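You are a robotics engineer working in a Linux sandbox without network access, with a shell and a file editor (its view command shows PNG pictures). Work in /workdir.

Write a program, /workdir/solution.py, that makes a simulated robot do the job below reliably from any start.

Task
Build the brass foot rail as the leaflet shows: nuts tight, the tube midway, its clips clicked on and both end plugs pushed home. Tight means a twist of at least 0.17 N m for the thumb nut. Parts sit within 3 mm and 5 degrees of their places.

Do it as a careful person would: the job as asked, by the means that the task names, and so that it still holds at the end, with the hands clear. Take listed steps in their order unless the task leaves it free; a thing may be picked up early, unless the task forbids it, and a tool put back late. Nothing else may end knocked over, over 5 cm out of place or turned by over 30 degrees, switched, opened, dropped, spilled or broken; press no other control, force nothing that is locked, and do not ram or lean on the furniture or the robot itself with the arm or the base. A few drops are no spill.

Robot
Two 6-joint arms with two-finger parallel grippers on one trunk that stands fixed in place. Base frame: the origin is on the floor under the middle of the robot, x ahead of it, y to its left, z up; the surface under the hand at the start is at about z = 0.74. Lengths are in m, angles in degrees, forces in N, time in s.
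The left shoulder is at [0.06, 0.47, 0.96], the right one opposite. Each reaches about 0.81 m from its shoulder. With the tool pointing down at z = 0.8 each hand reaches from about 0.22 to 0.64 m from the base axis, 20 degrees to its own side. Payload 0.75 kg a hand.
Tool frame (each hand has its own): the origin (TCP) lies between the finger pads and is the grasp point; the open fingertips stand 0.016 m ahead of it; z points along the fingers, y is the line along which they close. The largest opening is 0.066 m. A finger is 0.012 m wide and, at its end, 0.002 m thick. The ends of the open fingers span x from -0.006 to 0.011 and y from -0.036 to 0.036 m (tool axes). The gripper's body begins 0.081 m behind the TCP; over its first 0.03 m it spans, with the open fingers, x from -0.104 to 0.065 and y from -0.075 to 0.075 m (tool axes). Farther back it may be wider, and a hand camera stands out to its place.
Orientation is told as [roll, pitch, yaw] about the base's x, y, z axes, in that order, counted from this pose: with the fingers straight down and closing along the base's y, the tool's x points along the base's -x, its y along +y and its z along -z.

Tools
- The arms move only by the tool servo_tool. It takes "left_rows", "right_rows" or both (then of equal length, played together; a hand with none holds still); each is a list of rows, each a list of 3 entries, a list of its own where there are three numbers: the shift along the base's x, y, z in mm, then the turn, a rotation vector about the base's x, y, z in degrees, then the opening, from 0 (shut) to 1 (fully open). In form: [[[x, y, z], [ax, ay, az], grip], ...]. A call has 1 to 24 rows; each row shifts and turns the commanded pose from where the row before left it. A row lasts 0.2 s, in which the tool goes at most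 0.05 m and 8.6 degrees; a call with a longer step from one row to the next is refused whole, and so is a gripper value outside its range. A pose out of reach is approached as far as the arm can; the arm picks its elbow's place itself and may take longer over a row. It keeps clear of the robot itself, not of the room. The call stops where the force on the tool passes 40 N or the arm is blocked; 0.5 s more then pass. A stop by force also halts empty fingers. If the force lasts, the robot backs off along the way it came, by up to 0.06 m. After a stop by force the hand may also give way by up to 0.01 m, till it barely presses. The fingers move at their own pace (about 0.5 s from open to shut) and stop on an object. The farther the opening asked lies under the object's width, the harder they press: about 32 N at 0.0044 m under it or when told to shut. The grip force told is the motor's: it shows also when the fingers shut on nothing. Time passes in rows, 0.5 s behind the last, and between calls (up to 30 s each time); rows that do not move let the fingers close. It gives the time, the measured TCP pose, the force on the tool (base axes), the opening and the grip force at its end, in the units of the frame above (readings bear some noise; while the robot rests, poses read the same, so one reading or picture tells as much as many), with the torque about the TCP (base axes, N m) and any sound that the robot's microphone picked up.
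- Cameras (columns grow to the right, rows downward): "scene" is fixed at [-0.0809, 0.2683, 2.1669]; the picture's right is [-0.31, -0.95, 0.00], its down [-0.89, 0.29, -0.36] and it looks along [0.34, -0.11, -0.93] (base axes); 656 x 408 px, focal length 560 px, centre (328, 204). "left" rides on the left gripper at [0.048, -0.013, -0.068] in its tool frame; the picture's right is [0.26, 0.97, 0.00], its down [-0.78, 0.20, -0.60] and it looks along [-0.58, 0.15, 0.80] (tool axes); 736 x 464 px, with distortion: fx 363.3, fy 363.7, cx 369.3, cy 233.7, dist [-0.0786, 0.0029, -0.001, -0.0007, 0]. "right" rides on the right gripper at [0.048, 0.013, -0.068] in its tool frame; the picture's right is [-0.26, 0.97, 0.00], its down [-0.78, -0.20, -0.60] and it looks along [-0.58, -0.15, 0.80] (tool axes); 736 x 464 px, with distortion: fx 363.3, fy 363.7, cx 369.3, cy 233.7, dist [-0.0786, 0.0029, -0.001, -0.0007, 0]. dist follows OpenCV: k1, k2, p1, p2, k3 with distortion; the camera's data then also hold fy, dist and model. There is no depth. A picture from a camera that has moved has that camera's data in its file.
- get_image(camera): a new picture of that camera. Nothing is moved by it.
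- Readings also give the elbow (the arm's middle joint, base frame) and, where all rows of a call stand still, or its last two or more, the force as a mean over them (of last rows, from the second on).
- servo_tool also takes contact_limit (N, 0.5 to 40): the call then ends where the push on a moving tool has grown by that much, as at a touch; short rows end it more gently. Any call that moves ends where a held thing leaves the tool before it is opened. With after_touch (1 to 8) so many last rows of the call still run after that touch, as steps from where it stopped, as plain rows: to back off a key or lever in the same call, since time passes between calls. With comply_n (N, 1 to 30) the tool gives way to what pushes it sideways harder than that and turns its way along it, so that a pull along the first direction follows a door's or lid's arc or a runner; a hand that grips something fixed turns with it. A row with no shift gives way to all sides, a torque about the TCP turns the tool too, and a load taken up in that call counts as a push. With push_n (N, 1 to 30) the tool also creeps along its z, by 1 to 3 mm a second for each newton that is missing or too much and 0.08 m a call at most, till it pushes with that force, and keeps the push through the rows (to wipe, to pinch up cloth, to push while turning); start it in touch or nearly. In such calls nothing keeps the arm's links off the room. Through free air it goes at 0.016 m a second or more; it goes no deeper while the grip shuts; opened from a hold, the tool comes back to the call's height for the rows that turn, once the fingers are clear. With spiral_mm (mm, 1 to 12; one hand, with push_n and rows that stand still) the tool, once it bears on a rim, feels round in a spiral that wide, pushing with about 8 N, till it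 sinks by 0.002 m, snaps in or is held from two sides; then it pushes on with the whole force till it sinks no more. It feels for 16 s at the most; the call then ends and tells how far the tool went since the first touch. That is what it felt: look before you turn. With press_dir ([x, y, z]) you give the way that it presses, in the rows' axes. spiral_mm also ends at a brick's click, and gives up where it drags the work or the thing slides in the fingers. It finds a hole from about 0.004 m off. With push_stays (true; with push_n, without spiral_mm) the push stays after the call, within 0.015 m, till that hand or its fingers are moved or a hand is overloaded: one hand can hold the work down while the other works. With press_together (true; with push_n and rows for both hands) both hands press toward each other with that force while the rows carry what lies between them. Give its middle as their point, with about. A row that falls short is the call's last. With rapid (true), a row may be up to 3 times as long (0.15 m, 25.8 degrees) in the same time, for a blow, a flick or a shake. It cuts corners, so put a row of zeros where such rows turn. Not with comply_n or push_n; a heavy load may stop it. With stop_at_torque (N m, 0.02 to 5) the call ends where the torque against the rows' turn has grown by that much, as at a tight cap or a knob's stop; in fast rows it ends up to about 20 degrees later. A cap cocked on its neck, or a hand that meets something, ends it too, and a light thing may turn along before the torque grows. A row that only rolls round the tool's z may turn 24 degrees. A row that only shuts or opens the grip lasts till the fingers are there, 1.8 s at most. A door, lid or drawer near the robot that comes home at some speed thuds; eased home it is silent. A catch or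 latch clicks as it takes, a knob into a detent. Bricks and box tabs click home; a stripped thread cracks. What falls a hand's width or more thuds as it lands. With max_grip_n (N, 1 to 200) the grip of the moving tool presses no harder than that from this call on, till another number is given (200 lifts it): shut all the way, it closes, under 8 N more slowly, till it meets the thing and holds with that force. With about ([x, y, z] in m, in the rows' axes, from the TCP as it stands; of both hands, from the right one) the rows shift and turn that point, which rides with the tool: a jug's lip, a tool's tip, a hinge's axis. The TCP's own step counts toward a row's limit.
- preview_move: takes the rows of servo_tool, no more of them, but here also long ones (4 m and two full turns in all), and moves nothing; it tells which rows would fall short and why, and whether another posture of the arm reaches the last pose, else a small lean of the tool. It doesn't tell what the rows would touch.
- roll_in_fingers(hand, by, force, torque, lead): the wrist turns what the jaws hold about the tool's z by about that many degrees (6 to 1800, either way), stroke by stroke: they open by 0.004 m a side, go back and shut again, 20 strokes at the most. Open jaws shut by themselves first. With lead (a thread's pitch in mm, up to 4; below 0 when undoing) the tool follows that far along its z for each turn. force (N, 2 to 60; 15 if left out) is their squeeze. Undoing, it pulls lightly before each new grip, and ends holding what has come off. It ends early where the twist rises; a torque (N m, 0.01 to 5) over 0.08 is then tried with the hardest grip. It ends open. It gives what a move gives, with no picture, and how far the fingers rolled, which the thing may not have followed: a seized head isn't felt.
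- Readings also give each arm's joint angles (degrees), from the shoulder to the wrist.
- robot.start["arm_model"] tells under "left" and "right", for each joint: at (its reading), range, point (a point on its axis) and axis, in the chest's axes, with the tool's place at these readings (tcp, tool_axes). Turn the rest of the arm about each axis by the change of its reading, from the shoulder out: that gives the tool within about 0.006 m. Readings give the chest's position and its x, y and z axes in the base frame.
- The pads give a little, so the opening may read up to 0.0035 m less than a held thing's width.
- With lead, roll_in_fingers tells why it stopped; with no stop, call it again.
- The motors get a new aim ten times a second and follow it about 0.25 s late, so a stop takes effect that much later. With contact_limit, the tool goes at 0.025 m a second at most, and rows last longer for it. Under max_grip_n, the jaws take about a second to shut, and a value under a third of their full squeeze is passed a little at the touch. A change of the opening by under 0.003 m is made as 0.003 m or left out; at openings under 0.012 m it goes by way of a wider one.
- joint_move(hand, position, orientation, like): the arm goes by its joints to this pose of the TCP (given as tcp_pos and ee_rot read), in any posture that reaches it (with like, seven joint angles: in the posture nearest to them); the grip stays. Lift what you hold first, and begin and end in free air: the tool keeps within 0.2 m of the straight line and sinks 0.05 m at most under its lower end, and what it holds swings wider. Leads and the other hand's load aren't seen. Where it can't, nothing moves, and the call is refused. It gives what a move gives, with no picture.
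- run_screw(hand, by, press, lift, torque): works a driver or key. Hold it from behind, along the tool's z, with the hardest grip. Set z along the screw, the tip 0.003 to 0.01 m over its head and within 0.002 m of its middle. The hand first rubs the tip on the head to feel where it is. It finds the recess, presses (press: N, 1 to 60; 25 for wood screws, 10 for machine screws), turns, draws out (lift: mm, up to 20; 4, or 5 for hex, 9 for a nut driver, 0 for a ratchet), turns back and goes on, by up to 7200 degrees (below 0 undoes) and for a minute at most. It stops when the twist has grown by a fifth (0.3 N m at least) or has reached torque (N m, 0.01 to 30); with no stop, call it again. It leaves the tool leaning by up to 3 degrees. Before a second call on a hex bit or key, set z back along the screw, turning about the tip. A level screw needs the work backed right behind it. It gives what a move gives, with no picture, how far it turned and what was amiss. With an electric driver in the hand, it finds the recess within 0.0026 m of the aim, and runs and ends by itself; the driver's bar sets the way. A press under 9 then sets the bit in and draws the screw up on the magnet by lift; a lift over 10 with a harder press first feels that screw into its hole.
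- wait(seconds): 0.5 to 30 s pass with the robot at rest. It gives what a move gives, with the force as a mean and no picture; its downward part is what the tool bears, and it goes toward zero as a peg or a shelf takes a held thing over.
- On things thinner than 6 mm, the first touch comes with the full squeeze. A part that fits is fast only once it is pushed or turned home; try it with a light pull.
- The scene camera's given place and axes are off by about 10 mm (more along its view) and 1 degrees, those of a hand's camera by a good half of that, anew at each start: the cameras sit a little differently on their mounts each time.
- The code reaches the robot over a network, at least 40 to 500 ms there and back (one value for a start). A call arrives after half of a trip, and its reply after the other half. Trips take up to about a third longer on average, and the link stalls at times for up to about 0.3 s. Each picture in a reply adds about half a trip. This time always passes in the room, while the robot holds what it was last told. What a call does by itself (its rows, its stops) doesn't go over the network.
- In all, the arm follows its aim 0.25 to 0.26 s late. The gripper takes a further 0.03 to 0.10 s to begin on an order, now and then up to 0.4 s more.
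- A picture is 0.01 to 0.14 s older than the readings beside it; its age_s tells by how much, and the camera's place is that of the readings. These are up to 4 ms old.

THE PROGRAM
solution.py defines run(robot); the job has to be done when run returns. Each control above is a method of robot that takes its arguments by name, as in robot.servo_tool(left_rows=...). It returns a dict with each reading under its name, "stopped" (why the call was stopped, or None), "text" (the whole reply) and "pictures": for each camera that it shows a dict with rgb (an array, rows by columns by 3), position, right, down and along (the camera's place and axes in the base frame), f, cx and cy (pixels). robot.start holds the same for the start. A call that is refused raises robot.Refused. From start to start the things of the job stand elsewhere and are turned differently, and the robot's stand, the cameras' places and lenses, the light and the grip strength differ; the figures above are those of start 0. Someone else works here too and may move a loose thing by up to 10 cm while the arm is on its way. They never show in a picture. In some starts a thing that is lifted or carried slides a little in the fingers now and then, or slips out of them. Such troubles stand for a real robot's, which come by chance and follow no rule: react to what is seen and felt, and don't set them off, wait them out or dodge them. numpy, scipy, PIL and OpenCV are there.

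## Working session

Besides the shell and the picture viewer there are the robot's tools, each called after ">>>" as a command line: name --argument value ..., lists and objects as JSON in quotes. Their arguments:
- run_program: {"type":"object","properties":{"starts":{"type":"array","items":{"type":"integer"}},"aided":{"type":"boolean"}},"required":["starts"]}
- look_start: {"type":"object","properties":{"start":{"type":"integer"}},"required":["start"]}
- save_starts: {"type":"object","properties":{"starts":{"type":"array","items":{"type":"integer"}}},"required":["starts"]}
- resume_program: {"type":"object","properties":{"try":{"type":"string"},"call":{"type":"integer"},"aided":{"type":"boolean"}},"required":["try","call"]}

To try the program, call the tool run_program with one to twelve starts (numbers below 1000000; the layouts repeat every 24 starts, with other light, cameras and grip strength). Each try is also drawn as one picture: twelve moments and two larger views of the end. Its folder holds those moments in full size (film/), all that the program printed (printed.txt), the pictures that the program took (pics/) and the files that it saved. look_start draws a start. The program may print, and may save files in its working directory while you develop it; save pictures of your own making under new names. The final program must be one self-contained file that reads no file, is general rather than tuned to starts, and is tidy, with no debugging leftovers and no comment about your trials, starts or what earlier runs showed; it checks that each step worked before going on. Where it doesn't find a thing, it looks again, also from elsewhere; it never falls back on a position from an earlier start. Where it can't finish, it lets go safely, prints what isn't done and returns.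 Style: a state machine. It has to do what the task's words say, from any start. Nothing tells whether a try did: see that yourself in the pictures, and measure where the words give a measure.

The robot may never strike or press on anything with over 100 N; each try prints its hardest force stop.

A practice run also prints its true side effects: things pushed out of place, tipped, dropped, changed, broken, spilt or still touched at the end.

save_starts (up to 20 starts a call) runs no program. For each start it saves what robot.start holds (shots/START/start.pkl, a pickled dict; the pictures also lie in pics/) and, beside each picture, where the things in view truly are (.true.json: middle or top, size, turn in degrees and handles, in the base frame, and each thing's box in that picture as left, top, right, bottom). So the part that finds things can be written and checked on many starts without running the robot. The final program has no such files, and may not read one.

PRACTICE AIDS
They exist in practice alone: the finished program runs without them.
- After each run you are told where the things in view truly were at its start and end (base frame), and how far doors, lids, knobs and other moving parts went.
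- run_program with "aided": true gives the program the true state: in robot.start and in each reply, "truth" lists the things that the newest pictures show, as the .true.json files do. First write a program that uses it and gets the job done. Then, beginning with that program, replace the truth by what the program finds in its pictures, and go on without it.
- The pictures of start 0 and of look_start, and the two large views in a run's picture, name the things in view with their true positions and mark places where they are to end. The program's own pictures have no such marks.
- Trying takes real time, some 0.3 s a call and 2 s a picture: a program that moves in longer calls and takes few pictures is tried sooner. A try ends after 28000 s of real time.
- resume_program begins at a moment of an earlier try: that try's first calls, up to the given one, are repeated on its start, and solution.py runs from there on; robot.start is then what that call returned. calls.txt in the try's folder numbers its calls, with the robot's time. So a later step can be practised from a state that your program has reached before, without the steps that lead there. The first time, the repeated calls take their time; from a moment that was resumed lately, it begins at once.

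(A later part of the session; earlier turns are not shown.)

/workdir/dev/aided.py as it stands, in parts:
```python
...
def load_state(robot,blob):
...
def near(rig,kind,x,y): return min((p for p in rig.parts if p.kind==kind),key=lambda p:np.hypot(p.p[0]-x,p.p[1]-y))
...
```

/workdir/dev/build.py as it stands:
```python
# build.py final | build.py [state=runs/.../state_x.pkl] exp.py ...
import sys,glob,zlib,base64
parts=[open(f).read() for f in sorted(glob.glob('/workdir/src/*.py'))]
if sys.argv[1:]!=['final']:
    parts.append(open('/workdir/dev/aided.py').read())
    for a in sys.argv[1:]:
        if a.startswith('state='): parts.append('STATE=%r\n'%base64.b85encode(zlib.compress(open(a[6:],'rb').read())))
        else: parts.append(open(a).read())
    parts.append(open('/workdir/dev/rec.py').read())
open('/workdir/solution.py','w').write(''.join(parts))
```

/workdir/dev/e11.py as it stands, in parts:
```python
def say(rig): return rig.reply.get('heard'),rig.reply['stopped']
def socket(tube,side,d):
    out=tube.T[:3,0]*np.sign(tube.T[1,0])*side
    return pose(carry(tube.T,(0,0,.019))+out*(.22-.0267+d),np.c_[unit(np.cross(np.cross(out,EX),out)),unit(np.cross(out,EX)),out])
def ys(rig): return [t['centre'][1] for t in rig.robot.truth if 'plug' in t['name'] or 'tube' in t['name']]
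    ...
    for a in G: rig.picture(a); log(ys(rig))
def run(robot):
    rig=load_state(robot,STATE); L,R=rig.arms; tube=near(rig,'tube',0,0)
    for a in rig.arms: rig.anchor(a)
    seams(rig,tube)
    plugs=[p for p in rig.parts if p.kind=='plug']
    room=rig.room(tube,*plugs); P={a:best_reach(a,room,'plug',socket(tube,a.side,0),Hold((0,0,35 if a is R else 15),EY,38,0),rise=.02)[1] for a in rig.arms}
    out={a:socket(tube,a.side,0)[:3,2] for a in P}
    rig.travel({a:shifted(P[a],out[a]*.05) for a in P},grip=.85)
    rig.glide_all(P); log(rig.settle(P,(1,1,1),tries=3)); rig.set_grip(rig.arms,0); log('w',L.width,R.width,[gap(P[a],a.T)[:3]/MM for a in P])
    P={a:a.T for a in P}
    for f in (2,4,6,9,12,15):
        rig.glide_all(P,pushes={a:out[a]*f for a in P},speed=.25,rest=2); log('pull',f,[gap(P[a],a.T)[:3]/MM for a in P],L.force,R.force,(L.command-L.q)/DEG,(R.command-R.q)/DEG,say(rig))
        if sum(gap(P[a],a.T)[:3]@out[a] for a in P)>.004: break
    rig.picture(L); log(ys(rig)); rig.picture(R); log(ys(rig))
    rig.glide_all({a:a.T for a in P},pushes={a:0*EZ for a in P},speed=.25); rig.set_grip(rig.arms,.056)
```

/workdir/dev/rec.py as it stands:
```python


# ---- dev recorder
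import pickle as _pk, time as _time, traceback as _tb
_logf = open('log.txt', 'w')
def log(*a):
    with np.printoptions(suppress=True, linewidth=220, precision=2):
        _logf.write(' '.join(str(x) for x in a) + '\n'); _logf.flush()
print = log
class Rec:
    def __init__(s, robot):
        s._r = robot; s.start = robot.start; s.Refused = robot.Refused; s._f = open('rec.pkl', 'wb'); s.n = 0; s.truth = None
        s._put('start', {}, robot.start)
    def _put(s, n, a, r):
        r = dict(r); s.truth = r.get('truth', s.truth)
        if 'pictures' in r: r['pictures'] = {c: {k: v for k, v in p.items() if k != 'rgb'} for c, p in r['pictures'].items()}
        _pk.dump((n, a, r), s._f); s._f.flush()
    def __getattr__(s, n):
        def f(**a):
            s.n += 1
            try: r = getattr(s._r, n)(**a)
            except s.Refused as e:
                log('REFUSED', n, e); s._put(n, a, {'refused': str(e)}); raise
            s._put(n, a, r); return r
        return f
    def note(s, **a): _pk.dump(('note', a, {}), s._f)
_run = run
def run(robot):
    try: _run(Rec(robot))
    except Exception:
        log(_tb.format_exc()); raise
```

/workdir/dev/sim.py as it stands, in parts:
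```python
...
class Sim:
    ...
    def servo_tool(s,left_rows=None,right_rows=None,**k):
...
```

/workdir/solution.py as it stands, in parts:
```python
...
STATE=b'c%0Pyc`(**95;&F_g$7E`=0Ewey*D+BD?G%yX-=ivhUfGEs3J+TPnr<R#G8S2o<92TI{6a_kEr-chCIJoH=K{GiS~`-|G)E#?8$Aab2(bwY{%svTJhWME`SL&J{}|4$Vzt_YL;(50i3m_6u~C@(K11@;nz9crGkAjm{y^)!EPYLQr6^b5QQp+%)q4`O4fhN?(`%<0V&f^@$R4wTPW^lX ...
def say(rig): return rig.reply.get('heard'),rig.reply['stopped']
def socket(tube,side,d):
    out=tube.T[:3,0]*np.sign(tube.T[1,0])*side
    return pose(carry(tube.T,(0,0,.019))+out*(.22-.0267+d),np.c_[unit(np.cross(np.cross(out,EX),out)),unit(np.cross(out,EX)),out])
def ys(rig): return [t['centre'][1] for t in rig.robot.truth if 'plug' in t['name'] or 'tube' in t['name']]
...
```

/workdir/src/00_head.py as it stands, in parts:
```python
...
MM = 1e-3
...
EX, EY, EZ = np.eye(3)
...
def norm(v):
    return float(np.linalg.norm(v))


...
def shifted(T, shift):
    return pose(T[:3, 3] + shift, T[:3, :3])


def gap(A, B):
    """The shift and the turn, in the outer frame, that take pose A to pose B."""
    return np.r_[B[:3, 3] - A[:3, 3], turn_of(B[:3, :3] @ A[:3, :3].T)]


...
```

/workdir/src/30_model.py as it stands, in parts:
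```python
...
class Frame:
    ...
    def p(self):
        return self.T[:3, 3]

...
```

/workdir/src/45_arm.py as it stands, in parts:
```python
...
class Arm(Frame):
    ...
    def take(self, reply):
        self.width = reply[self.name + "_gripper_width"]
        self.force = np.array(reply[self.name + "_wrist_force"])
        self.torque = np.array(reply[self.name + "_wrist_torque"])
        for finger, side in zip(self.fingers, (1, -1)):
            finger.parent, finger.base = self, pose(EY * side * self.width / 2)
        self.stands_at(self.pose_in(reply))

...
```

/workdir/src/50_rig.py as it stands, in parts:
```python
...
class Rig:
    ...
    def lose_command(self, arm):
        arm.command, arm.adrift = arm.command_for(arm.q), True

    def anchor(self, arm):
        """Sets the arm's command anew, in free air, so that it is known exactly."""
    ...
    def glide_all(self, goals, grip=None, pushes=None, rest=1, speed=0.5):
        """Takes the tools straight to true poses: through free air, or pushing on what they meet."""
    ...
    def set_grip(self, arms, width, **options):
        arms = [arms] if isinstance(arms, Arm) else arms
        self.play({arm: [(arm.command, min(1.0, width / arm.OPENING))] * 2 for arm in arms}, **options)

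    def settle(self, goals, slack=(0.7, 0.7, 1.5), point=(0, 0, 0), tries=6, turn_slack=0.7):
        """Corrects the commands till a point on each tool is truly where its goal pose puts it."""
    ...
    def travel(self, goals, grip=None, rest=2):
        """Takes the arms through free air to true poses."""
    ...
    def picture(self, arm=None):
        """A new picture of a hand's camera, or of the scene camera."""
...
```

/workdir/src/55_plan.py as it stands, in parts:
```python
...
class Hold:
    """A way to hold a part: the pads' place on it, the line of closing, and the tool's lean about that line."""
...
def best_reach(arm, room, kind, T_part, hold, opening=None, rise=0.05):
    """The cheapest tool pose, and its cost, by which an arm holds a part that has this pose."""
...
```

View /workdir/v/a.png

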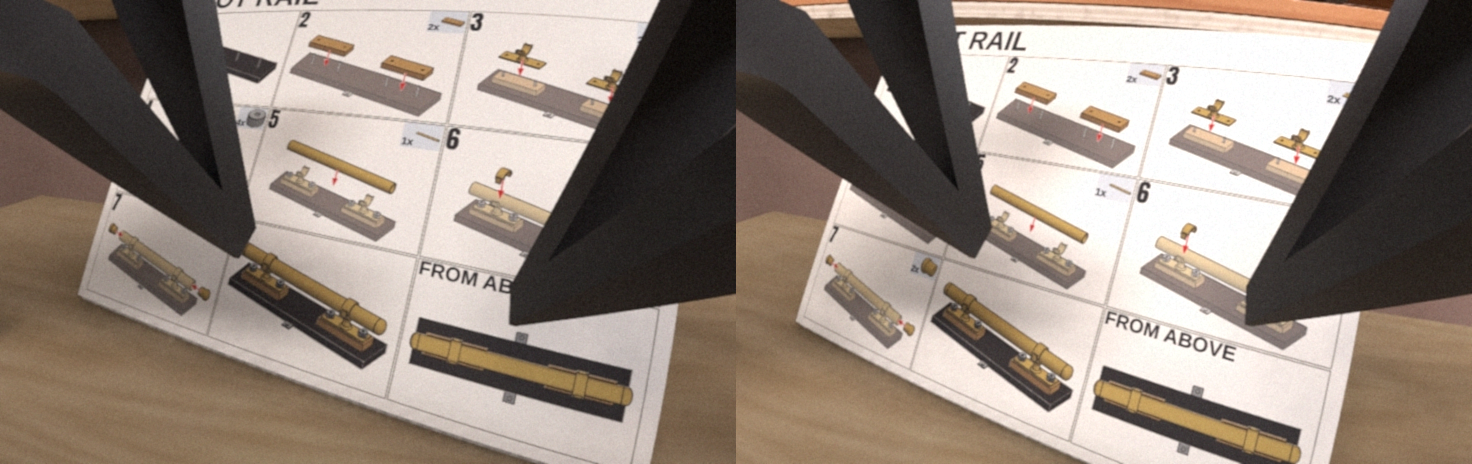

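```bash
cd /workdir; python3 - <<'EOF'
s=open('dev/e11.py').read()
s=s[:s.index('def run(robot)')]+'''def pull(rig,tube,who):
    L,R=rig.arms; plugs=[p for p in rig.parts if p.kind=='plug']
    room=rig.room(tube,*plugs); P={a:best_reach(a,room,'plug',socket(tube,a.side,0),Hold((0,0,36 if a is who else 12),EY,38,0),rise=.02)[1] for a in rig.arms}
    out={a:socket(tube,a.side,0)[:3,2] for a in P}
    rig.travel({a:shifted(P[a],out[a]*(.03 if a is who else .05)) for a in P},grip=.85)
    rig.glide_all(P); log(rig.settle(P,(1,1,1),tries=3)); rig.set_grip(rig.arms,0); log('pull',who.name,'w',L.width,R.width,[gap(P[a],a.T)[:3]/MM for a in P])
    P={a:a.T for a in P}
    for f in (4,8,0):
        rig.glide_all(P,pushes={a:out[a]*f for a in P},speed=.25,rest=3); d=sum(gap(P[a],a.T)[:3]@out[a] for a in P)/MM
        log('f',f,'apart %.2f'%d,L.force,R.force,say(rig))
        if d>2: rig.picture(who); log(ys(rig)); rig.glide_all(P,pushes={a:-out[a]*3 for a in P},speed=.25,rest=3); break
    rig.set_grip(rig.arms,.056); rig.glide_all({a:shifted(P[a],out[a]*(.03 if a is who else .05)) for a in P})
def tips(rig,tube):
    plugs=[p for p in rig.parts if p.kind=='plug']; room=rig.room(tube,*plugs)
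    P={a:best_reach(a,room,'plug',socket(tube,a.side,0),Hold((0,0,45),EY,0,0,0,8.3),.001,rise=.02)[1] for a in rig.arms}
    out={a:socket(tube,a.side,0)[:3,2] for a in P}
    rig.travel({a:shifted(P[a],out[a]*.02) for a in P},grip=0)
    rig.glide_all({a:shifted(P[a],out[a]*.005) for a in P}); rig.settle({a:shifted(P[a],out[a]*.005) for a in P},(1,1.5,1),tries=3)
    rig.glide_all(P,pushes={a:-out[a]*3 for a in P},speed=.25,rest=2); log('touch',[gap(P[a],a.T)[:3]/MM for a in P])
    return P,out
def run(robot):
    rig=load_state(robot,STATE); L,R=rig.arms; tube=near(rig,'tube',0,0)
    tube.base=shifted(tube.base,EX*-.0006)
    for a in rig.arms: rig.anchor(a)
    pull(rig,tube,R)
    P,out=tips(rig,tube)
    still=[[[0,0,0],[0,0,0],0]]*12
    for f in (10,20,30):
        r=rig.take(robot.servo_tool(left_rows=still,right_rows=still,push_n=f,press_together=True))
        log('together',f,[gap(P[a],a.T)/U for a in P],L.force,R.force,say(rig),[l for l in r['text'].split('\\n') if not any(k in l for k in ('elbow','angles','ee_rot','chest','width','grasp_force','torque','tcp','wrist','allow'))])
        if max(norm(gap(P[a],a.T)[:3]) for a in P)>.012: break
    rig.picture(L); log(ys(rig))
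    for a in P: rig.lose_command(a)
    rig.glide_all({a:shifted(a.T,out[a]*.03) for a in P},pushes={a:0*EZ for a in P}); log([gap(P[a],a.T)/U for a in P])
    for a in P: rig.anchor(a)
    rig.picture(R); y=[t['centre'][1] for t in rig.robot.truth if 'tube' in t['name']]; log(ys(rig))
    if y: tube.base=shifted(tube.base,EX*(y[0]-tube.p[1]))
    pull(rig,tube,R); pull(rig,tube,L)
'''
open('dev/e13.py','w').write(s)
EOF
python3 dev/build.py state=runs/022_start9/state_p.pkl dev/e13.py
```

```text
(no output)
```

>>> resume_program --try "022_start9" --call 355 --aided true

```text
start 9: the program ran to its end; ended at 581 s after 45 calls; force stops 1, the hardest at 40 N; side effects: none; picture: runs/026_start9/film.png
truly, at the start (base frame, m): oak block middle [0.392, 0.429, 0.749], turned 0.0 degrees; rail bracket middle [0.635, -0.364, 0.766], turned 103.0 degrees; oak block middle [0.372, 0.273, 0.749], turned -91.0 degrees; rail bracket middle [0.306, -0.294, 0.766], turned 120.0 degrees; brass tube middle [0.28, 0.02, 0.771], turned 180.0 degrees; end plug middle [0.499, -0.29, 0.762], turned -101.0 degrees; end plug middle [0.315, -0.42, 0.762], turned -88.0 degrees; thumb nut middle [0.229, 0.016, 0.746], turned -89.0 degrees; thumb nut middle [0.333, -0.052, 0.746], turned 180.0 degrees; thumb nut middle [0.386, -0.043, 0.746], turned -55.0 degrees; thumb nut middle [0.527, -0.344, 0.746], turned -105.0 degrees; saddle clip middle [0.449, 0.285, 0.757], turned -25.0 degrees; saddle clip middle [0.562, 0.336, 0.757], turned 148.0 degrees; leaflet middle [0.689, 0.015, 0.873], turned -94.0 degrees
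truly, at the end (base frame, m): oak block middle [0.46, 0.155, 0.771], turned -90.0 degrees; rail bracket middle [0.46, -0.114, 0.807], turned 90.0 degrees; oak block middle [0.459, -0.116, 0.771], turned 90.0 degrees; rail bracket middle [0.459, 0.155, 0.807], turned -90.0 degrees; brass tube middle [0.46, 0.029, 0.832], turned -171.0 degrees; end plug middle [0.459, 0.246, 0.832], turned 0.0 degrees; end plug middle [0.46, -0.188, 0.832], turned 0.0 degrees; thumb nut middle [0.229, 0.016, 0.746], turned -89.0 degrees; thumb nut middle [0.333, -0.052, 0.746], turned 180.0 degrees; thumb nut middle [0.386, -0.043, 0.746], turned -55.0 degrees; saddle clip middle [0.46, -0.114, 0.84], turned -90.0 degrees; saddle clip middle [0.459, 0.155, 0.84], turned 90.0 degrees; leaflet middle [0.689, 0.015, 0.873], turned -94.0 degrees
```

```bash
cd /workdir; d=$(ls -d runs/* | tail -1); echo $d; cat $d/log.txt
```

```text
runs/026_start9
True
pull right w 0.0377 0.0362 [array([1.12, 0.36, 0.46]), array([-0.1 ,  0.17,  0.26])]
f 4 apart 0.57 [-3.2 -3.8 -0.2] [ 1.4  2.1 -3. ] (None, None)
f 8 apart 11.25 [-5.2 -4.   1.2] [ 1.3  2.4 -6.9] (None, None)
[0.033, 0.25, -0.194]
touch [array([-1.17, -0.38, -0.93]), array([-1.57, -0.26,  0.13])]
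together 10 [array([-0.27, -0.32, -0.64,  0.05,  0.09,  0.17]), array([-0.88, -0.24,  0.22,  0.06,  0.22,  0.15])] [-1.2 11.5 -3.3] [-10.1 -12.3   6.2] (None, None) ['clock: 544.5', 'left_mean force: [-0.17, 9.52, -4.54]', 'right_mean force: [-10.6, -11.49, 5.87]']
together 20 [array([ 6.24,  0.03,  0.88, -0.36,  0.32,  2.03]), array([ 5.94,  0.25,  2.17,  0.55,  0.37, -1.55])] [-6.3 20.3 -0.2] [-17.8 -24.6   9.6] (None, None) ['clock: 547.5', 'left_mean force: [-5.27, 18.43, -0.74]', 'right_mean force: [-15.95, -20.91, 9.15]']
together 30 [array([12.24, -0.05,  2.51, -0.67,  0.43,  3.7 ]), array([13.98, -0.28,  3.49,  0.75,  0.52, -3.16])] [-2.3 -0.1  1.8] [ 0.1 -1.   0.6] (None, 'stopped in row 7 (right hand): the force on the tool passed its limit at 40 N (the readings are from after the stop); the commanded pose is now the measured one') ['clock: 549.4', 'left_mean force: [-8.88, 23.72, 2.1]', 'right_mean force: [-18.31, -27.03, 10.94]', 'stops so far: 1, the hardest at 40 N', 'stopped in row 7 (right hand): the force on the tool passed its limit at 40 N (the readings are from after the stop); the commanded pose is now the measured one']
[0.029, 0.245, -0.188]
[array([12.98, 31.35, -0.77, -0.26,  0.67,  3.95]), array([ 12.35, -29.52,   1.85,   0.69,   0.6 ,  -3.15])]
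[0.029, 0.246, -0.188]
True
pull right w 0.0377 0.036 [array([ 0.19, -0.26, -0.05]), array([-0.13, -0.82,  0.29])]
f 4 apart 0.65 [-0.9 -2.8  0.2] [ 3.4  3.  -0.5] (None, None)
f 8 apart 9.26 [ 0.8 -4.9 -3.6] [-4.1  1.  -0.4] (None, None)
[0.032, 0.249, -0.194]
True
pull left w 0.036 0.0377 [array([ 0.17, -0.45, -0.3 ]), array([0.14, 0.92, 0.26])]
f 4 apart 3.21 [-3.4 -0.5  1.1] [ 0.6  2.8 -2.2] (None, None)
[0.029, 0.249, -0.187]
```

```bash
cd /workdir
python3 - <<'EOF'
s=open('dev/e13.py').read()
s=s[:s.index('def run(robot)')]+'''def run(robot):
    rig=load_state(robot,STATE); L,R=rig.arms; tube=near(rig,'tube',0,0)
    tube.base=shifted(tube.base,EX*-.0006)
    for a in rig.arms: rig.anchor(a)
    P,out=tips(rig,tube); y0=np.mean([a.p[1] for a in P]); want=rig.board.p[1]-tube.p[1]; log('want',want)
    extra=0
    for i in range(5):
        rig.glide_all({a:shifted(P[a],EY*(want+extra)) for a in P},pushes={a:-out[a]*4 for a in P},speed=.15,rest=2)
        miss=want-(np.mean([a.p[1] for a in P])-y0); log('shift',miss/MM,[gap(P[a],a.T)[:3]/MM for a in P],L.force,R.force)
        if abs(miss)<.0006: break
        extra+=miss
    P={a:a.T for a in P}
    for f in (6,10,14,18,22,25):
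        rig.glide_all(P,pushes={a:-out[a]*f for a in P},speed=.25,rest=3); log('press',f,[gap(P[a],a.T)[:3]/MM for a in P],L.force,R.force,say(rig))
    rig.picture(L); log(ys(rig))
    rig.glide_all(P,pushes={a:0*EZ for a in P},speed=.25)
    rig.glide_all({a:shifted(a.T,out[a]*.03) for a in P},pushes={a:0*EZ for a in P}); log([gap(P[a],a.T)/U for a in P])
    for a in P: rig.anchor(a)
    rig.picture(R); y=[t['centre'][1] for t in rig.robot.truth if 'tube' in t['name']]; log(ys(rig))
    if y: tube.base=shifted(tube.base,EX*(y[0]-tube.p[1]))
    pull(rig,tube,R); pull(rig,tube,L)
'''
open('dev/e14.py','w').write(s)
EOF
python3 dev/build.py state=runs/022_start9/state_p.pkl dev/e14.py
```

```text
(no output)
```

>>> resume_program --try "022_start9" --call 355 --aided true

```text
start 9: the program ran to its end; ended at 573 s after 43 calls; force stops 0; side effects: none; picture: runs/027_start9/film.png
truly, at the start (base frame, m): oak block middle [0.392, 0.429, 0.749], turned 0.0 degrees; rail bracket middle [0.635, -0.364, 0.766], turned 103.0 degrees; oak block middle [0.372, 0.273, 0.749], turned -91.0 degrees; rail bracket middle [0.306, -0.294, 0.766], turned 120.0 degrees; brass tube middle [0.28, 0.02, 0.771], turned 180.0 degrees; end plug middle [0.499, -0.29, 0.762], turned -101.0 degrees; end plug middle [0.315, -0.42, 0.762], turned -88.0 degrees; thumb nut middle [0.229, 0.016, 0.746], turned -89.0 degrees; thumb nut middle [0.333, -0.052, 0.746], turned 180.0 degrees; thumb nut middle [0.386, -0.043, 0.746], turned -55.0 degrees; thumb nut middle [0.527, -0.344, 0.746], turned -105.0 degrees; saddle clip middle [0.449, 0.285, 0.757], turned -25.0 degrees; saddle clip middle [0.562, 0.336, 0.757], turned 148.0 degrees; leaflet middle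 [0.689, 0.015, 0.873], turned -94.0 degrees
truly, at the end (base frame, m): oak block middle [0.46, 0.155, 0.771], turned -90.0 degrees; rail bracket middle [0.46, -0.114, 0.807], turned 90.0 degrees; oak block middle [0.459, -0.116, 0.771], turned 90.0 degrees; rail bracket middle [0.461, 0.155, 0.807], turned -90.0 degrees; brass tube middle [0.46, 0.019, 0.832], turned -5.0 degrees; end plug middle [0.461, 0.236, 0.832], turned 0.0 degrees; end plug middle [0.46, -0.197, 0.832], turned 0.0 degrees; thumb nut middle [0.229, 0.016, 0.746], turned -89.0 degrees; thumb nut middle [0.333, -0.052, 0.746], turned 180.0 degrees; thumb nut middle [0.386, -0.043, 0.746], turned -55.0 degrees; saddle clip middle [0.46, -0.114, 0.84], turned -90.0 degrees; saddle clip middle [0.461, 0.155, 0.84], turned 90.0 degrees; leaflet middle [0.689, 0.015, 0.873], turned -94.0 degrees
```

```bash
cd /workdir; d=$(ls -d runs/* | tail -1); echo $d; cat $d/log.txt
```

```text
runs/027_start9
touch [array([-0.76, -0.04,  0.04]), array([-1.81,  0.09, -0.51])]
want -0.00879083146298652
shift -2.6738356516780826 [array([ 0.32, -6.11,  0.15]), array([-2.42, -6.08, -0.82])] [-5.   6.7 -2.1] [ 6.5 -1.6 -5.5]
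shift 0.6864268116490331 [array([ 0.56, -9.41,  0.15]), array([-2.83, -9.5 , -0.42])] [-2.2  6.5 -4.9] [-1.7 -2.4 -6.9]
shift 0.8324738196619254 [array([ 0.56, -9.71,  0.25]), array([-2.04, -9.49, -0.16])] [ 4.8  6.5 -7.2] [-5.6 -4.1  4.3]
shift 0.865960395892474 [array([ 0.56, -9.71,  0.34]), array([-1.97, -9.56, -0.35])] [-0.2  4.4 -1.2] [ 2.4 -4.1  2.4]
shift 0.8231847305642699 [array([ 0.16, -9.75,  0.24]), array([-1.79, -9.43, -0.25])] [-4.   3.2  1.4] [-0.2 -5.6  1.1]
press 6 [array([ 0.3 ,  0.12, -0.01]), array([-0.42, -0.01,  0.1 ])] [ 0.4  5.8 -2.3] [ 0.3 -5.4 -2.9] (None, None)
press 10 [array([ 0.4 ,  0.22, -0.01]), array([-0.53,  0.19,  0.09])] [-2.7 11.2 -1.3] [ -3.2 -10.7   1.3] (None, None)
press 14 [array([ 0.5 ,  0.32, -0.01]), array([-0.65,  0.27,  0.17])] [-1.3 14.5 -0.9] [ -5.3 -14.2   3.6] (None, None)
press 18 [array([ 0.59,  0.43, -0.02]), array([-0.86,  0.27,  0.16])] [-0.8 19.4 -1.6] [  0.5 -16.1   2.7] (None, None)
press 22 [array([0.89, 0.75, 0.18]), array([-1.17,  0.09,  0.09])] [-0.5 23.4 -0.7] [  7.3 -21.7  -0.5] (None, None)
press 25 [array([ 0.7 , -0.05,  0.68]), array([-0.97, -0.45, -0.05])] [-1.2 -1.6  0.9] [ 0.2 -0.4 -0.5] (None, 'stopped in row 4 (left hand): the arm was blocked (hand on something outside); the commanded pose is now the measured one')
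[0.019, 0.235, -0.197]
[array([-0.5 , 30.99, -4.54, -0.05,  0.54,  0.49]), array([ -1.72, -30.21,  -1.56,  -0.16,   0.57,   0.1 ])]
[0.019, 0.235, -0.197]
False
pull right w 0.0377 0.036 [array([1.72, 0.26, 0.65]), array([-0.08, -0.01,  0.1 ])]
f 4 apart 0.77 [-2.4 -3.2 -0.1] [ 0.1  1.6 -3.3] (None, None)
f 8 apart 8.18 [-2.3 -4.3  2.8] [-2.5  1.2 -0.2] (None, None)
[0.022, 0.239, -0.203]
True
pull left w 0.0355 0.0377 [array([ 0.46,  0.79, -0.09]), array([0.14, 0.24, 0.47])]
f 4 apart 3.62 [-0.7 -2.   0.9] [ 1.1  2.3 -1.2] (None, None)
[0.019, 0.24, -0.197]
```

```bash
cd /workdir; ls; wc -l src/*.py dev/*.py
```

```text
dev
pics
runs
shots
solution.py
src
start0
v
    78 src/00_head.py
   123 src/10_shapes.py
    44 src/12_kit.py
   111 src/20_picture.py
   234 src/30_model.py
    68 src/35_find.py
    52 src/40_kin.py
   134 src/45_arm.py
    75 src/47_room.py
   201 src/50_rig.py
   121 src/55_plan.py
   104 src/60_carry.py
    44 src/70_nuts.py
    69 dev/aided.py
    25 dev/base0.py
    76 dev/base1.py
    10 dev/build.py
    12 dev/col.py
     2 dev/e0.py
    24 dev/e1.py
    21 dev/e10.py
    27 dev/e11.py
    29 dev/e12.py
    50 dev/e13.py
    53 dev/e14.py
    32 dev/e2.py
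    18 dev/e3.py
    20 dev/e4.py
    17 dev/e5.py
    51 dev/e6.py
    25 dev/e7.py
    52 dev/e8.py
    47 dev/e9.py
    48 dev/e_cal.py
    26 dev/e_step.py
    12 dev/fake.py
    13 dev/lay.py
    50 dev/lib.py
    12 dev/mont.py
    31 dev/rec.py
    42 dev/replay.py
    38 dev/shapefit.py
    50 dev/sim.py
     4 dev/st.py
    15 dev/t1.py
    15 dev/t10.py
    21 dev/t11.py
    16 dev/t12.py
    12 dev/t13.py
    11 dev/t14.py
    13 dev/t15.py
    40 dev/t16.py
    42 dev/t17.py
    12 dev/t18.py
    19 dev/t19.py
    24 dev/t2.py
    18 dev/t20.py
    34 dev/t21.py
    25 dev/t22.py
     6 dev/t23.py
     7 dev/t24.py
     7 dev/t25.py
    14 dev/t3.py
    23 dev/t4.py
    20 dev/t5.py
    33 dev/t6.py
    29 dev/t6b.py
    43 dev/t7.py
    57 dev/t8.py
     8 dev/t9.py
     6 dev/truths.py
  2945 total
```

```bash
cd /workdir; cat src/00_head.py src/10_shapes.py src/12_kit.py
```

```text
"""Builds the brass foot rail: blocks, brackets, nuts, tube, clips, plugs.

All lengths are in metres and all angles in radians unless a name says otherwise.
Poses are 4 x 4 matrices. Every part's frame has its origin in the middle of its
underside as it first stands on the table.
"""
import itertools

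import cv2
import numpy as np
from scipy.spatial.transform import Rotation

MM = 1e-3
DEG = np.pi / 180
TABLE_Z = 0.74
HANDS = ("left", "right")
EX, EY, EZ = np.eye(3)
TOOL_DOWN = np.diag([-1.0, 1.0, -1.0])


# ---------------------------------------------------------------- poses

def norm(v):
    return float(np.linalg.norm(v))


def unit(v):
    return v / np.maximum(np.linalg.norm(v, axis=-1, keepdims=True), 1e-12)


def turn(vector):
    return cv2.Rodrigues(np.asarray(vector, float))[0]


def turn_of(R):
    return Rotation.from_matrix(R).as_rotvec()


def pose(p=(0, 0, 0), R=None):
    T = np.eye(4)
    T[:3, 3] = p
    if R is not None:
        T[:3, :3] = R
    return T


def flat_pose(x, y, z, yaw):
    return pose((x, y, z), turn(EZ * yaw))


def inv(T):
    return pose(-T[:3, :3].T @ T[:3, 3], T[:3, :3].T)


def carry(T, points):
    return np.asarray(points, float) @ T[:3, :3].T + T[:3, 3]


def shifted(T, shift):
    return pose(T[:3, 3] + shift, T[:3, :3])


def gap(A, B):
    """The shift and the turn, in the outer frame, that take pose A to pose B."""
    return np.r_[B[:3, 3] - A[:3, 3], turn_of(B[:3, :3] @ A[:3, :3].T)]


def moved(T, step):
    return pose(T[:3, 3] + step[:3], turn(step[3:]) @ T[:3, :3])


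def yaw_of(T):
    return float(np.arctan2(T[1, 0], T[0, 0]))


def angle_between(a, b):
    return float(np.arccos(np.clip(unit(a) @ unit(b), -1, 1)))


# ---------------------------------------------------------------- shapes

TABLE, WALNUT, OAK, BRASS, STEEL, BLACK, ANY = range(7)


def loft(sections, caps=True):
    """The outward faces of a solid swept through equally long closed outlines."""
    s = np.asarray(sections, float)
    n = s.shape[1]
    faces = [np.array([a[j], a[(j + 1) % n], b[(j + 1) % n], b[j]])
             for a, b in zip(s, s[1:]) for j in range(n)]
    if caps:
        faces += [s[0][::-1], s[-1]]
    volume = sum(np.linalg.det(f[[0, i, i + 1]]) for f in faces for i in range(1, len(f) - 1))
    return faces if volume > 0 else [f[::-1] for f in faces]


def box(x, y, z, bevel=0):
    levels = [(z[0], 0), (z[1] - bevel, 0), (z[1], bevel)] if bevel else [(z[0], 0), (z[1], 0)]
    return loft([[(x[0] + b, y[0] + b, c), (x[1] - b, y[0] + b, c), (x[1] - b, y[1] - b, c), (x[0] + b, y[1] - b, c)]
                 for c, b in levels])


def lathe(profile, at=(0, 0, 0), axis="z", span=(0, 360), sides=32):
    """A closed (radius, height) profile swept round an axis."""
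    r, h = np.asarray(profile, float).T
    order = [0, 1, 2] if axis == "z" else [2, 0, 1]
    sections = [np.c_[r * np.cos(a), r * np.sin(a), h][:, order] + at
                for a in np.linspace(span[0] * DEG, span[1] * DEG, sides + 1)]
    return loft(sections, caps=span[1] - span[0] < 360)


def ring(inner, outer, low, high, **where):
    return lathe([(inner, low), (outer, low), (outer, high), (inner, high)], **where)


def hole(radius, x, z):
    return ring(0, radius, z - 0.02, z + 0.02, at=(x, 0, 0), sides=20), ANY


def thin_out(points, cell):
    return points[np.unique(points // cell, axis=0, return_index=True)[1]]


def solid_round(corners):
    """Middle and half size of the box round some corners, and its axis if a cylinder holds them too."""
    middle, half = (corners.max(0) + corners.min(0)) / 2, np.ptp(corners, axis=0) / 2
    for axis in (2, 0):
        if np.hypot(*np.delete(corners - middle, axis, 1).T).max() < 1.02 * np.delete(half, axis).min():
            return middle, half, axis
    return middle, half, None


class Shape:
    """A mesh, given in millimetres, with sample points along all its edges."""

    def __init__(self, pieces, step=1.0, exact_above=-np.inf):
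        triangles, stuff, samples = [], [], []
        for faces, material in pieces:
            edges = {}
            for face in faces:
                area = np.cross(face, np.roll(face, -1, 0)).sum(0)
                if norm(area) < 1e-6:
                    continue
                for i in range(1, len(face) - 1):
                    if norm(np.cross(face[i] - face[0], face[i + 1] - face[0])) > 1e-6:
                        triangles.append(face[[0, i, i + 1]])
                        stuff.append(material)
                for a, b in zip(face, np.roll(face, -1, 0)):
                    key = tuple(sorted([tuple(a.round(4)), tuple(b.round(4))]))
                    edges.setdefault(key, []).append(unit(area))
            for (a, b), normals in edges.items():
                a, b = np.array(a), np.array(b)
                if len(normals) != 2 or norm(b - a) < 0.3 or normals[0] @ normals[1] > 0.9999:
                    continue
                count = max(1, round(norm(b - a) / step))
                samples += [np.r_[(a + (b - a) * (i + 0.5) / count) * MM, unit(b - a),
                                  normals[0], normals[1], material] for i in range(count)]
        self.triangles = np.array(triangles) * MM
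        self.stuff = np.array(stuff)
        samples = np.array(samples)
        self.points, self.tangents, self.side_a, self.side_b = np.split(samples[:, :12], 4, 1)
        self.point_stuff = samples[:, 12].astype(int)
        self.sharp = (self.side_a * self.side_b).sum(1) < 0.75
        self.exact = self.points[:, 2] > exact_above * MM
        self.corners = np.unique(self.triangles.reshape(-1, 3).round(6), axis=0)
        self.low, self.high = self.corners.min(0), self.corners.max(0)
        self.middle = (self.low + self.high) / 2
        self.radius = norm(self.high - self.low) / 2
        self.solids = [solid_round(np.vstack(faces) * MM) for faces, material in pieces if material != ANY]
        self.hull = thin_out(np.r_[self.corners, self.points], 5 * MM)

    def distance(self, points):
        """How far points in the shape's frame are from the boxes and cylinders round its pieces."""
        least = np.full(len(points), np.inf)
        for middle, half, axis in self.solids:
            out = np.abs(points - middle) - half
            if axis is not None:
                across = [i for i in range(3) if i != axis]
                out = np.c_[out[:, axis], np.hypot(*(points - middle)[:, across].T) - half[across[0]]]
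            least = np.minimum(least, np.sqrt((np.maximum(out, 0) ** 2).sum(1)) + np.minimum(out.max(1), 0))
        return least

    def cast(self, origin, rays):
        """Distance to the first face along each unit ray, and that face's material."""
        depth, stuff = np.full(len(rays), np.inf), np.full(len(rays), ANY)
        to_middle = self.middle - origin
        near = np.flatnonzero(to_middle @ to_middle - (rays @ to_middle) ** 2 < self.radius ** 2)
        a, b, c = np.moveaxis(self.triangles - origin, 1, 0)
        normal = np.cross(b - a, c - a)
        front = np.flatnonzero((normal * a).sum(1) < 0)
        if len(near) and len(front):
            a, b, c, normal = a[front], b[front], c[front], normal[front]
            d = rays[near]
            i, j = np.nonzero((d @ np.cross(a, b).T <= 0) & (d @ np.cross(b, c).T <= 0)
                              & (d @ np.cross(c, a).T <= 0))
            t = (normal[j] * a[j]).sum(1) / (normal[j] * d[i]).sum(1)
            order = np.argsort(-t)
            depth[near[i[order]]] = t[order]
            stuff[near[i[order]]] = self.stuff[front[j[order]]]
        return depth, stuff


def make_shape(kind, D):
    both = (-1, 1)
    if kind == "board":
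        studs = [s * D['pair'] + t * D['pitch'] for s in both for t in both]
        top = D['bt'] + D['sh']
        board = [(box((-D['bl'], D['bl']), (-D['bw'], D['bw']), (D['b0'], D['bt']), D['bb']), WALNUT)]
        board += [(lathe([(0, D['bt']), (D['sr'], D['bt']), (D['sr'], top - D['sc2']), (D['sr'] - D['sc'], top), (0, top)],
                         at=(x, 0, 0), sides=16), STEEL) for x in studs]
        board += [(box((-D['cw'], D['cw']), (s * D['bw'], s * D['cl']), (0, D['ct'])), STEEL) for s in both]
        return Shape(board, 1.51)
    if kind == "block":
        block = [(box((-D['kl'], D['kl']), (-D['kw'], D['kw']), (0, D['kt']), D['kb']), OAK)]
        return Shape(block + [hole(D['kh'], s * D['kp'], D['kt']) for s in both], 1.01)
    if kind == "bracket":
        bracket = [(box((-64, 64), (-D['pw'], D['pw']), (0, D['pt'])), BRASS),
               (lathe([(0, D['pt']), (D['fr'], D['pt']), (D['nr'], D['fh']), (D['nr'], D['ah'] - D['ro'] + 2), (0, D['ah'] - D['ro'] + 2)], sides=24), BRASS),
               (ring(D['ri'], D['ro'], -D['aw'], D['aw'], at=(0, 0, D['ah']), axis="x", span=(180, 360), sides=16), BRASS)]
        bracket += [(box((s * D['gi'], s * D['aw']), (t * (D['ro'] - 1), t * D['go']), (D['gl'], D['gt'])), BRASS) for s in both for t in both]
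        return Shape(bracket + [hole(D['ph'], s * D['pp'], D['pt']) for s in both], 1.01)
    if kind == "clip":
        clip = [(ring(D['cri'], D['cro'], -D['caw'], D['caw'], at=(0, 0, D['cz']), axis="x", span=(0, 180), sides=16), BRASS)]
        clip += [(box((-D['tw'], D['tw']), (s * D['ti'], s * D['to']), (0, D['th'])), BRASS) for s in both]
        return Shape(clip, 1.01)
    if kind == "plug":
        dome = [(D['hr'] * np.cos(a), D['dz'] + (D['ht'] - D['dz']) * np.sin(a)) for a in np.linspace(0, np.pi / 2, 7)]
        return Shape([(lathe([(0, 0), (D['gr'] - D['gc'], 0), (D['gr'], D['gc2']), (D['gr'], D['gz']), (D['hr'], D['gz'])] + dome), BRASS)], 1.01)
    if kind == "nut":
        return Shape([(ring(0, D['ur'], 0, D['ut'], sides=24), STEEL), hole(D['uh'], 0, D['ut'])], 1.01)
    if kind == "tube":
        return Shape([(ring(D['tri'], 19, -220, 220, at=(0, 0, 19), axis="x", sides=48), BRASS)], 3.01)
    s = 1 if kind == "finger+" else -1
    cuts = [(D['fz'], D['fa0'], D['fb0'], D['fb0'], D['ft0'], D['fy0'], D['fy0']), (-18.8, D['fa1'], D['fb1'], D['fc1'], D['ft1'], D['fy1'], D['fy2']),
            (-45, -25, 30, 30, 22, 4, 4), (-62, -25, 32, 32, 24, 4, 4)]
    return Shape([(loft([[(a, s * y, z), (b, s * y2, z), (c, s * t, z), (a, s * t, z)] for z, a, b, c, t, y, y2 in cuts]), BLACK)], 1.01, exact_above=-17)


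DIMS = dict(b0=0, bb=0, kb=0, pair=135, pitch=50, bt=19.9, sh=39.8, bl=229.8, bw=54.8, sr=2.85, sc=0.7, sc2=1.3, cw=12, cl=77, ct=1.5,
            kl=70, kw=24.9, kt=18.1, kh=3.7, kp=50, pw=19.9, pt=4.7, fr=16, nr=10.6, fh=8.5, ah=52, ro=24.4, ri=19.4, aw=11.8, gi=8.2, go=27.7, gl=41.5, gt=51.9, ph=3.6, pp=50,
            cri=19.7, cro=24.6, caw=11.8, cz=9.7, tw=7.3, ti=23.4, to=28, th=17.4,
            hr=19, dz=35.2, ht=45, gr=15.6, gc=1.45, gc2=3, gz=26.7, ur=10.8, ut=12, uh=3.2, tri=16.5,
            fz=15.2, fa0=-1.05, fb0=8.95, ft0=1.16, fa1=-12.4, fb1=15.4, fc1=16.0, ft1=15.7, fy0=-0.27, fy1=2.7, fy2=3.4)

SHAPES = {kind: make_shape(kind, DIMS) for kind in ("board", "block", "bracket", "clip", "plug", "nut", "tube", "finger+", "finger-")}
```

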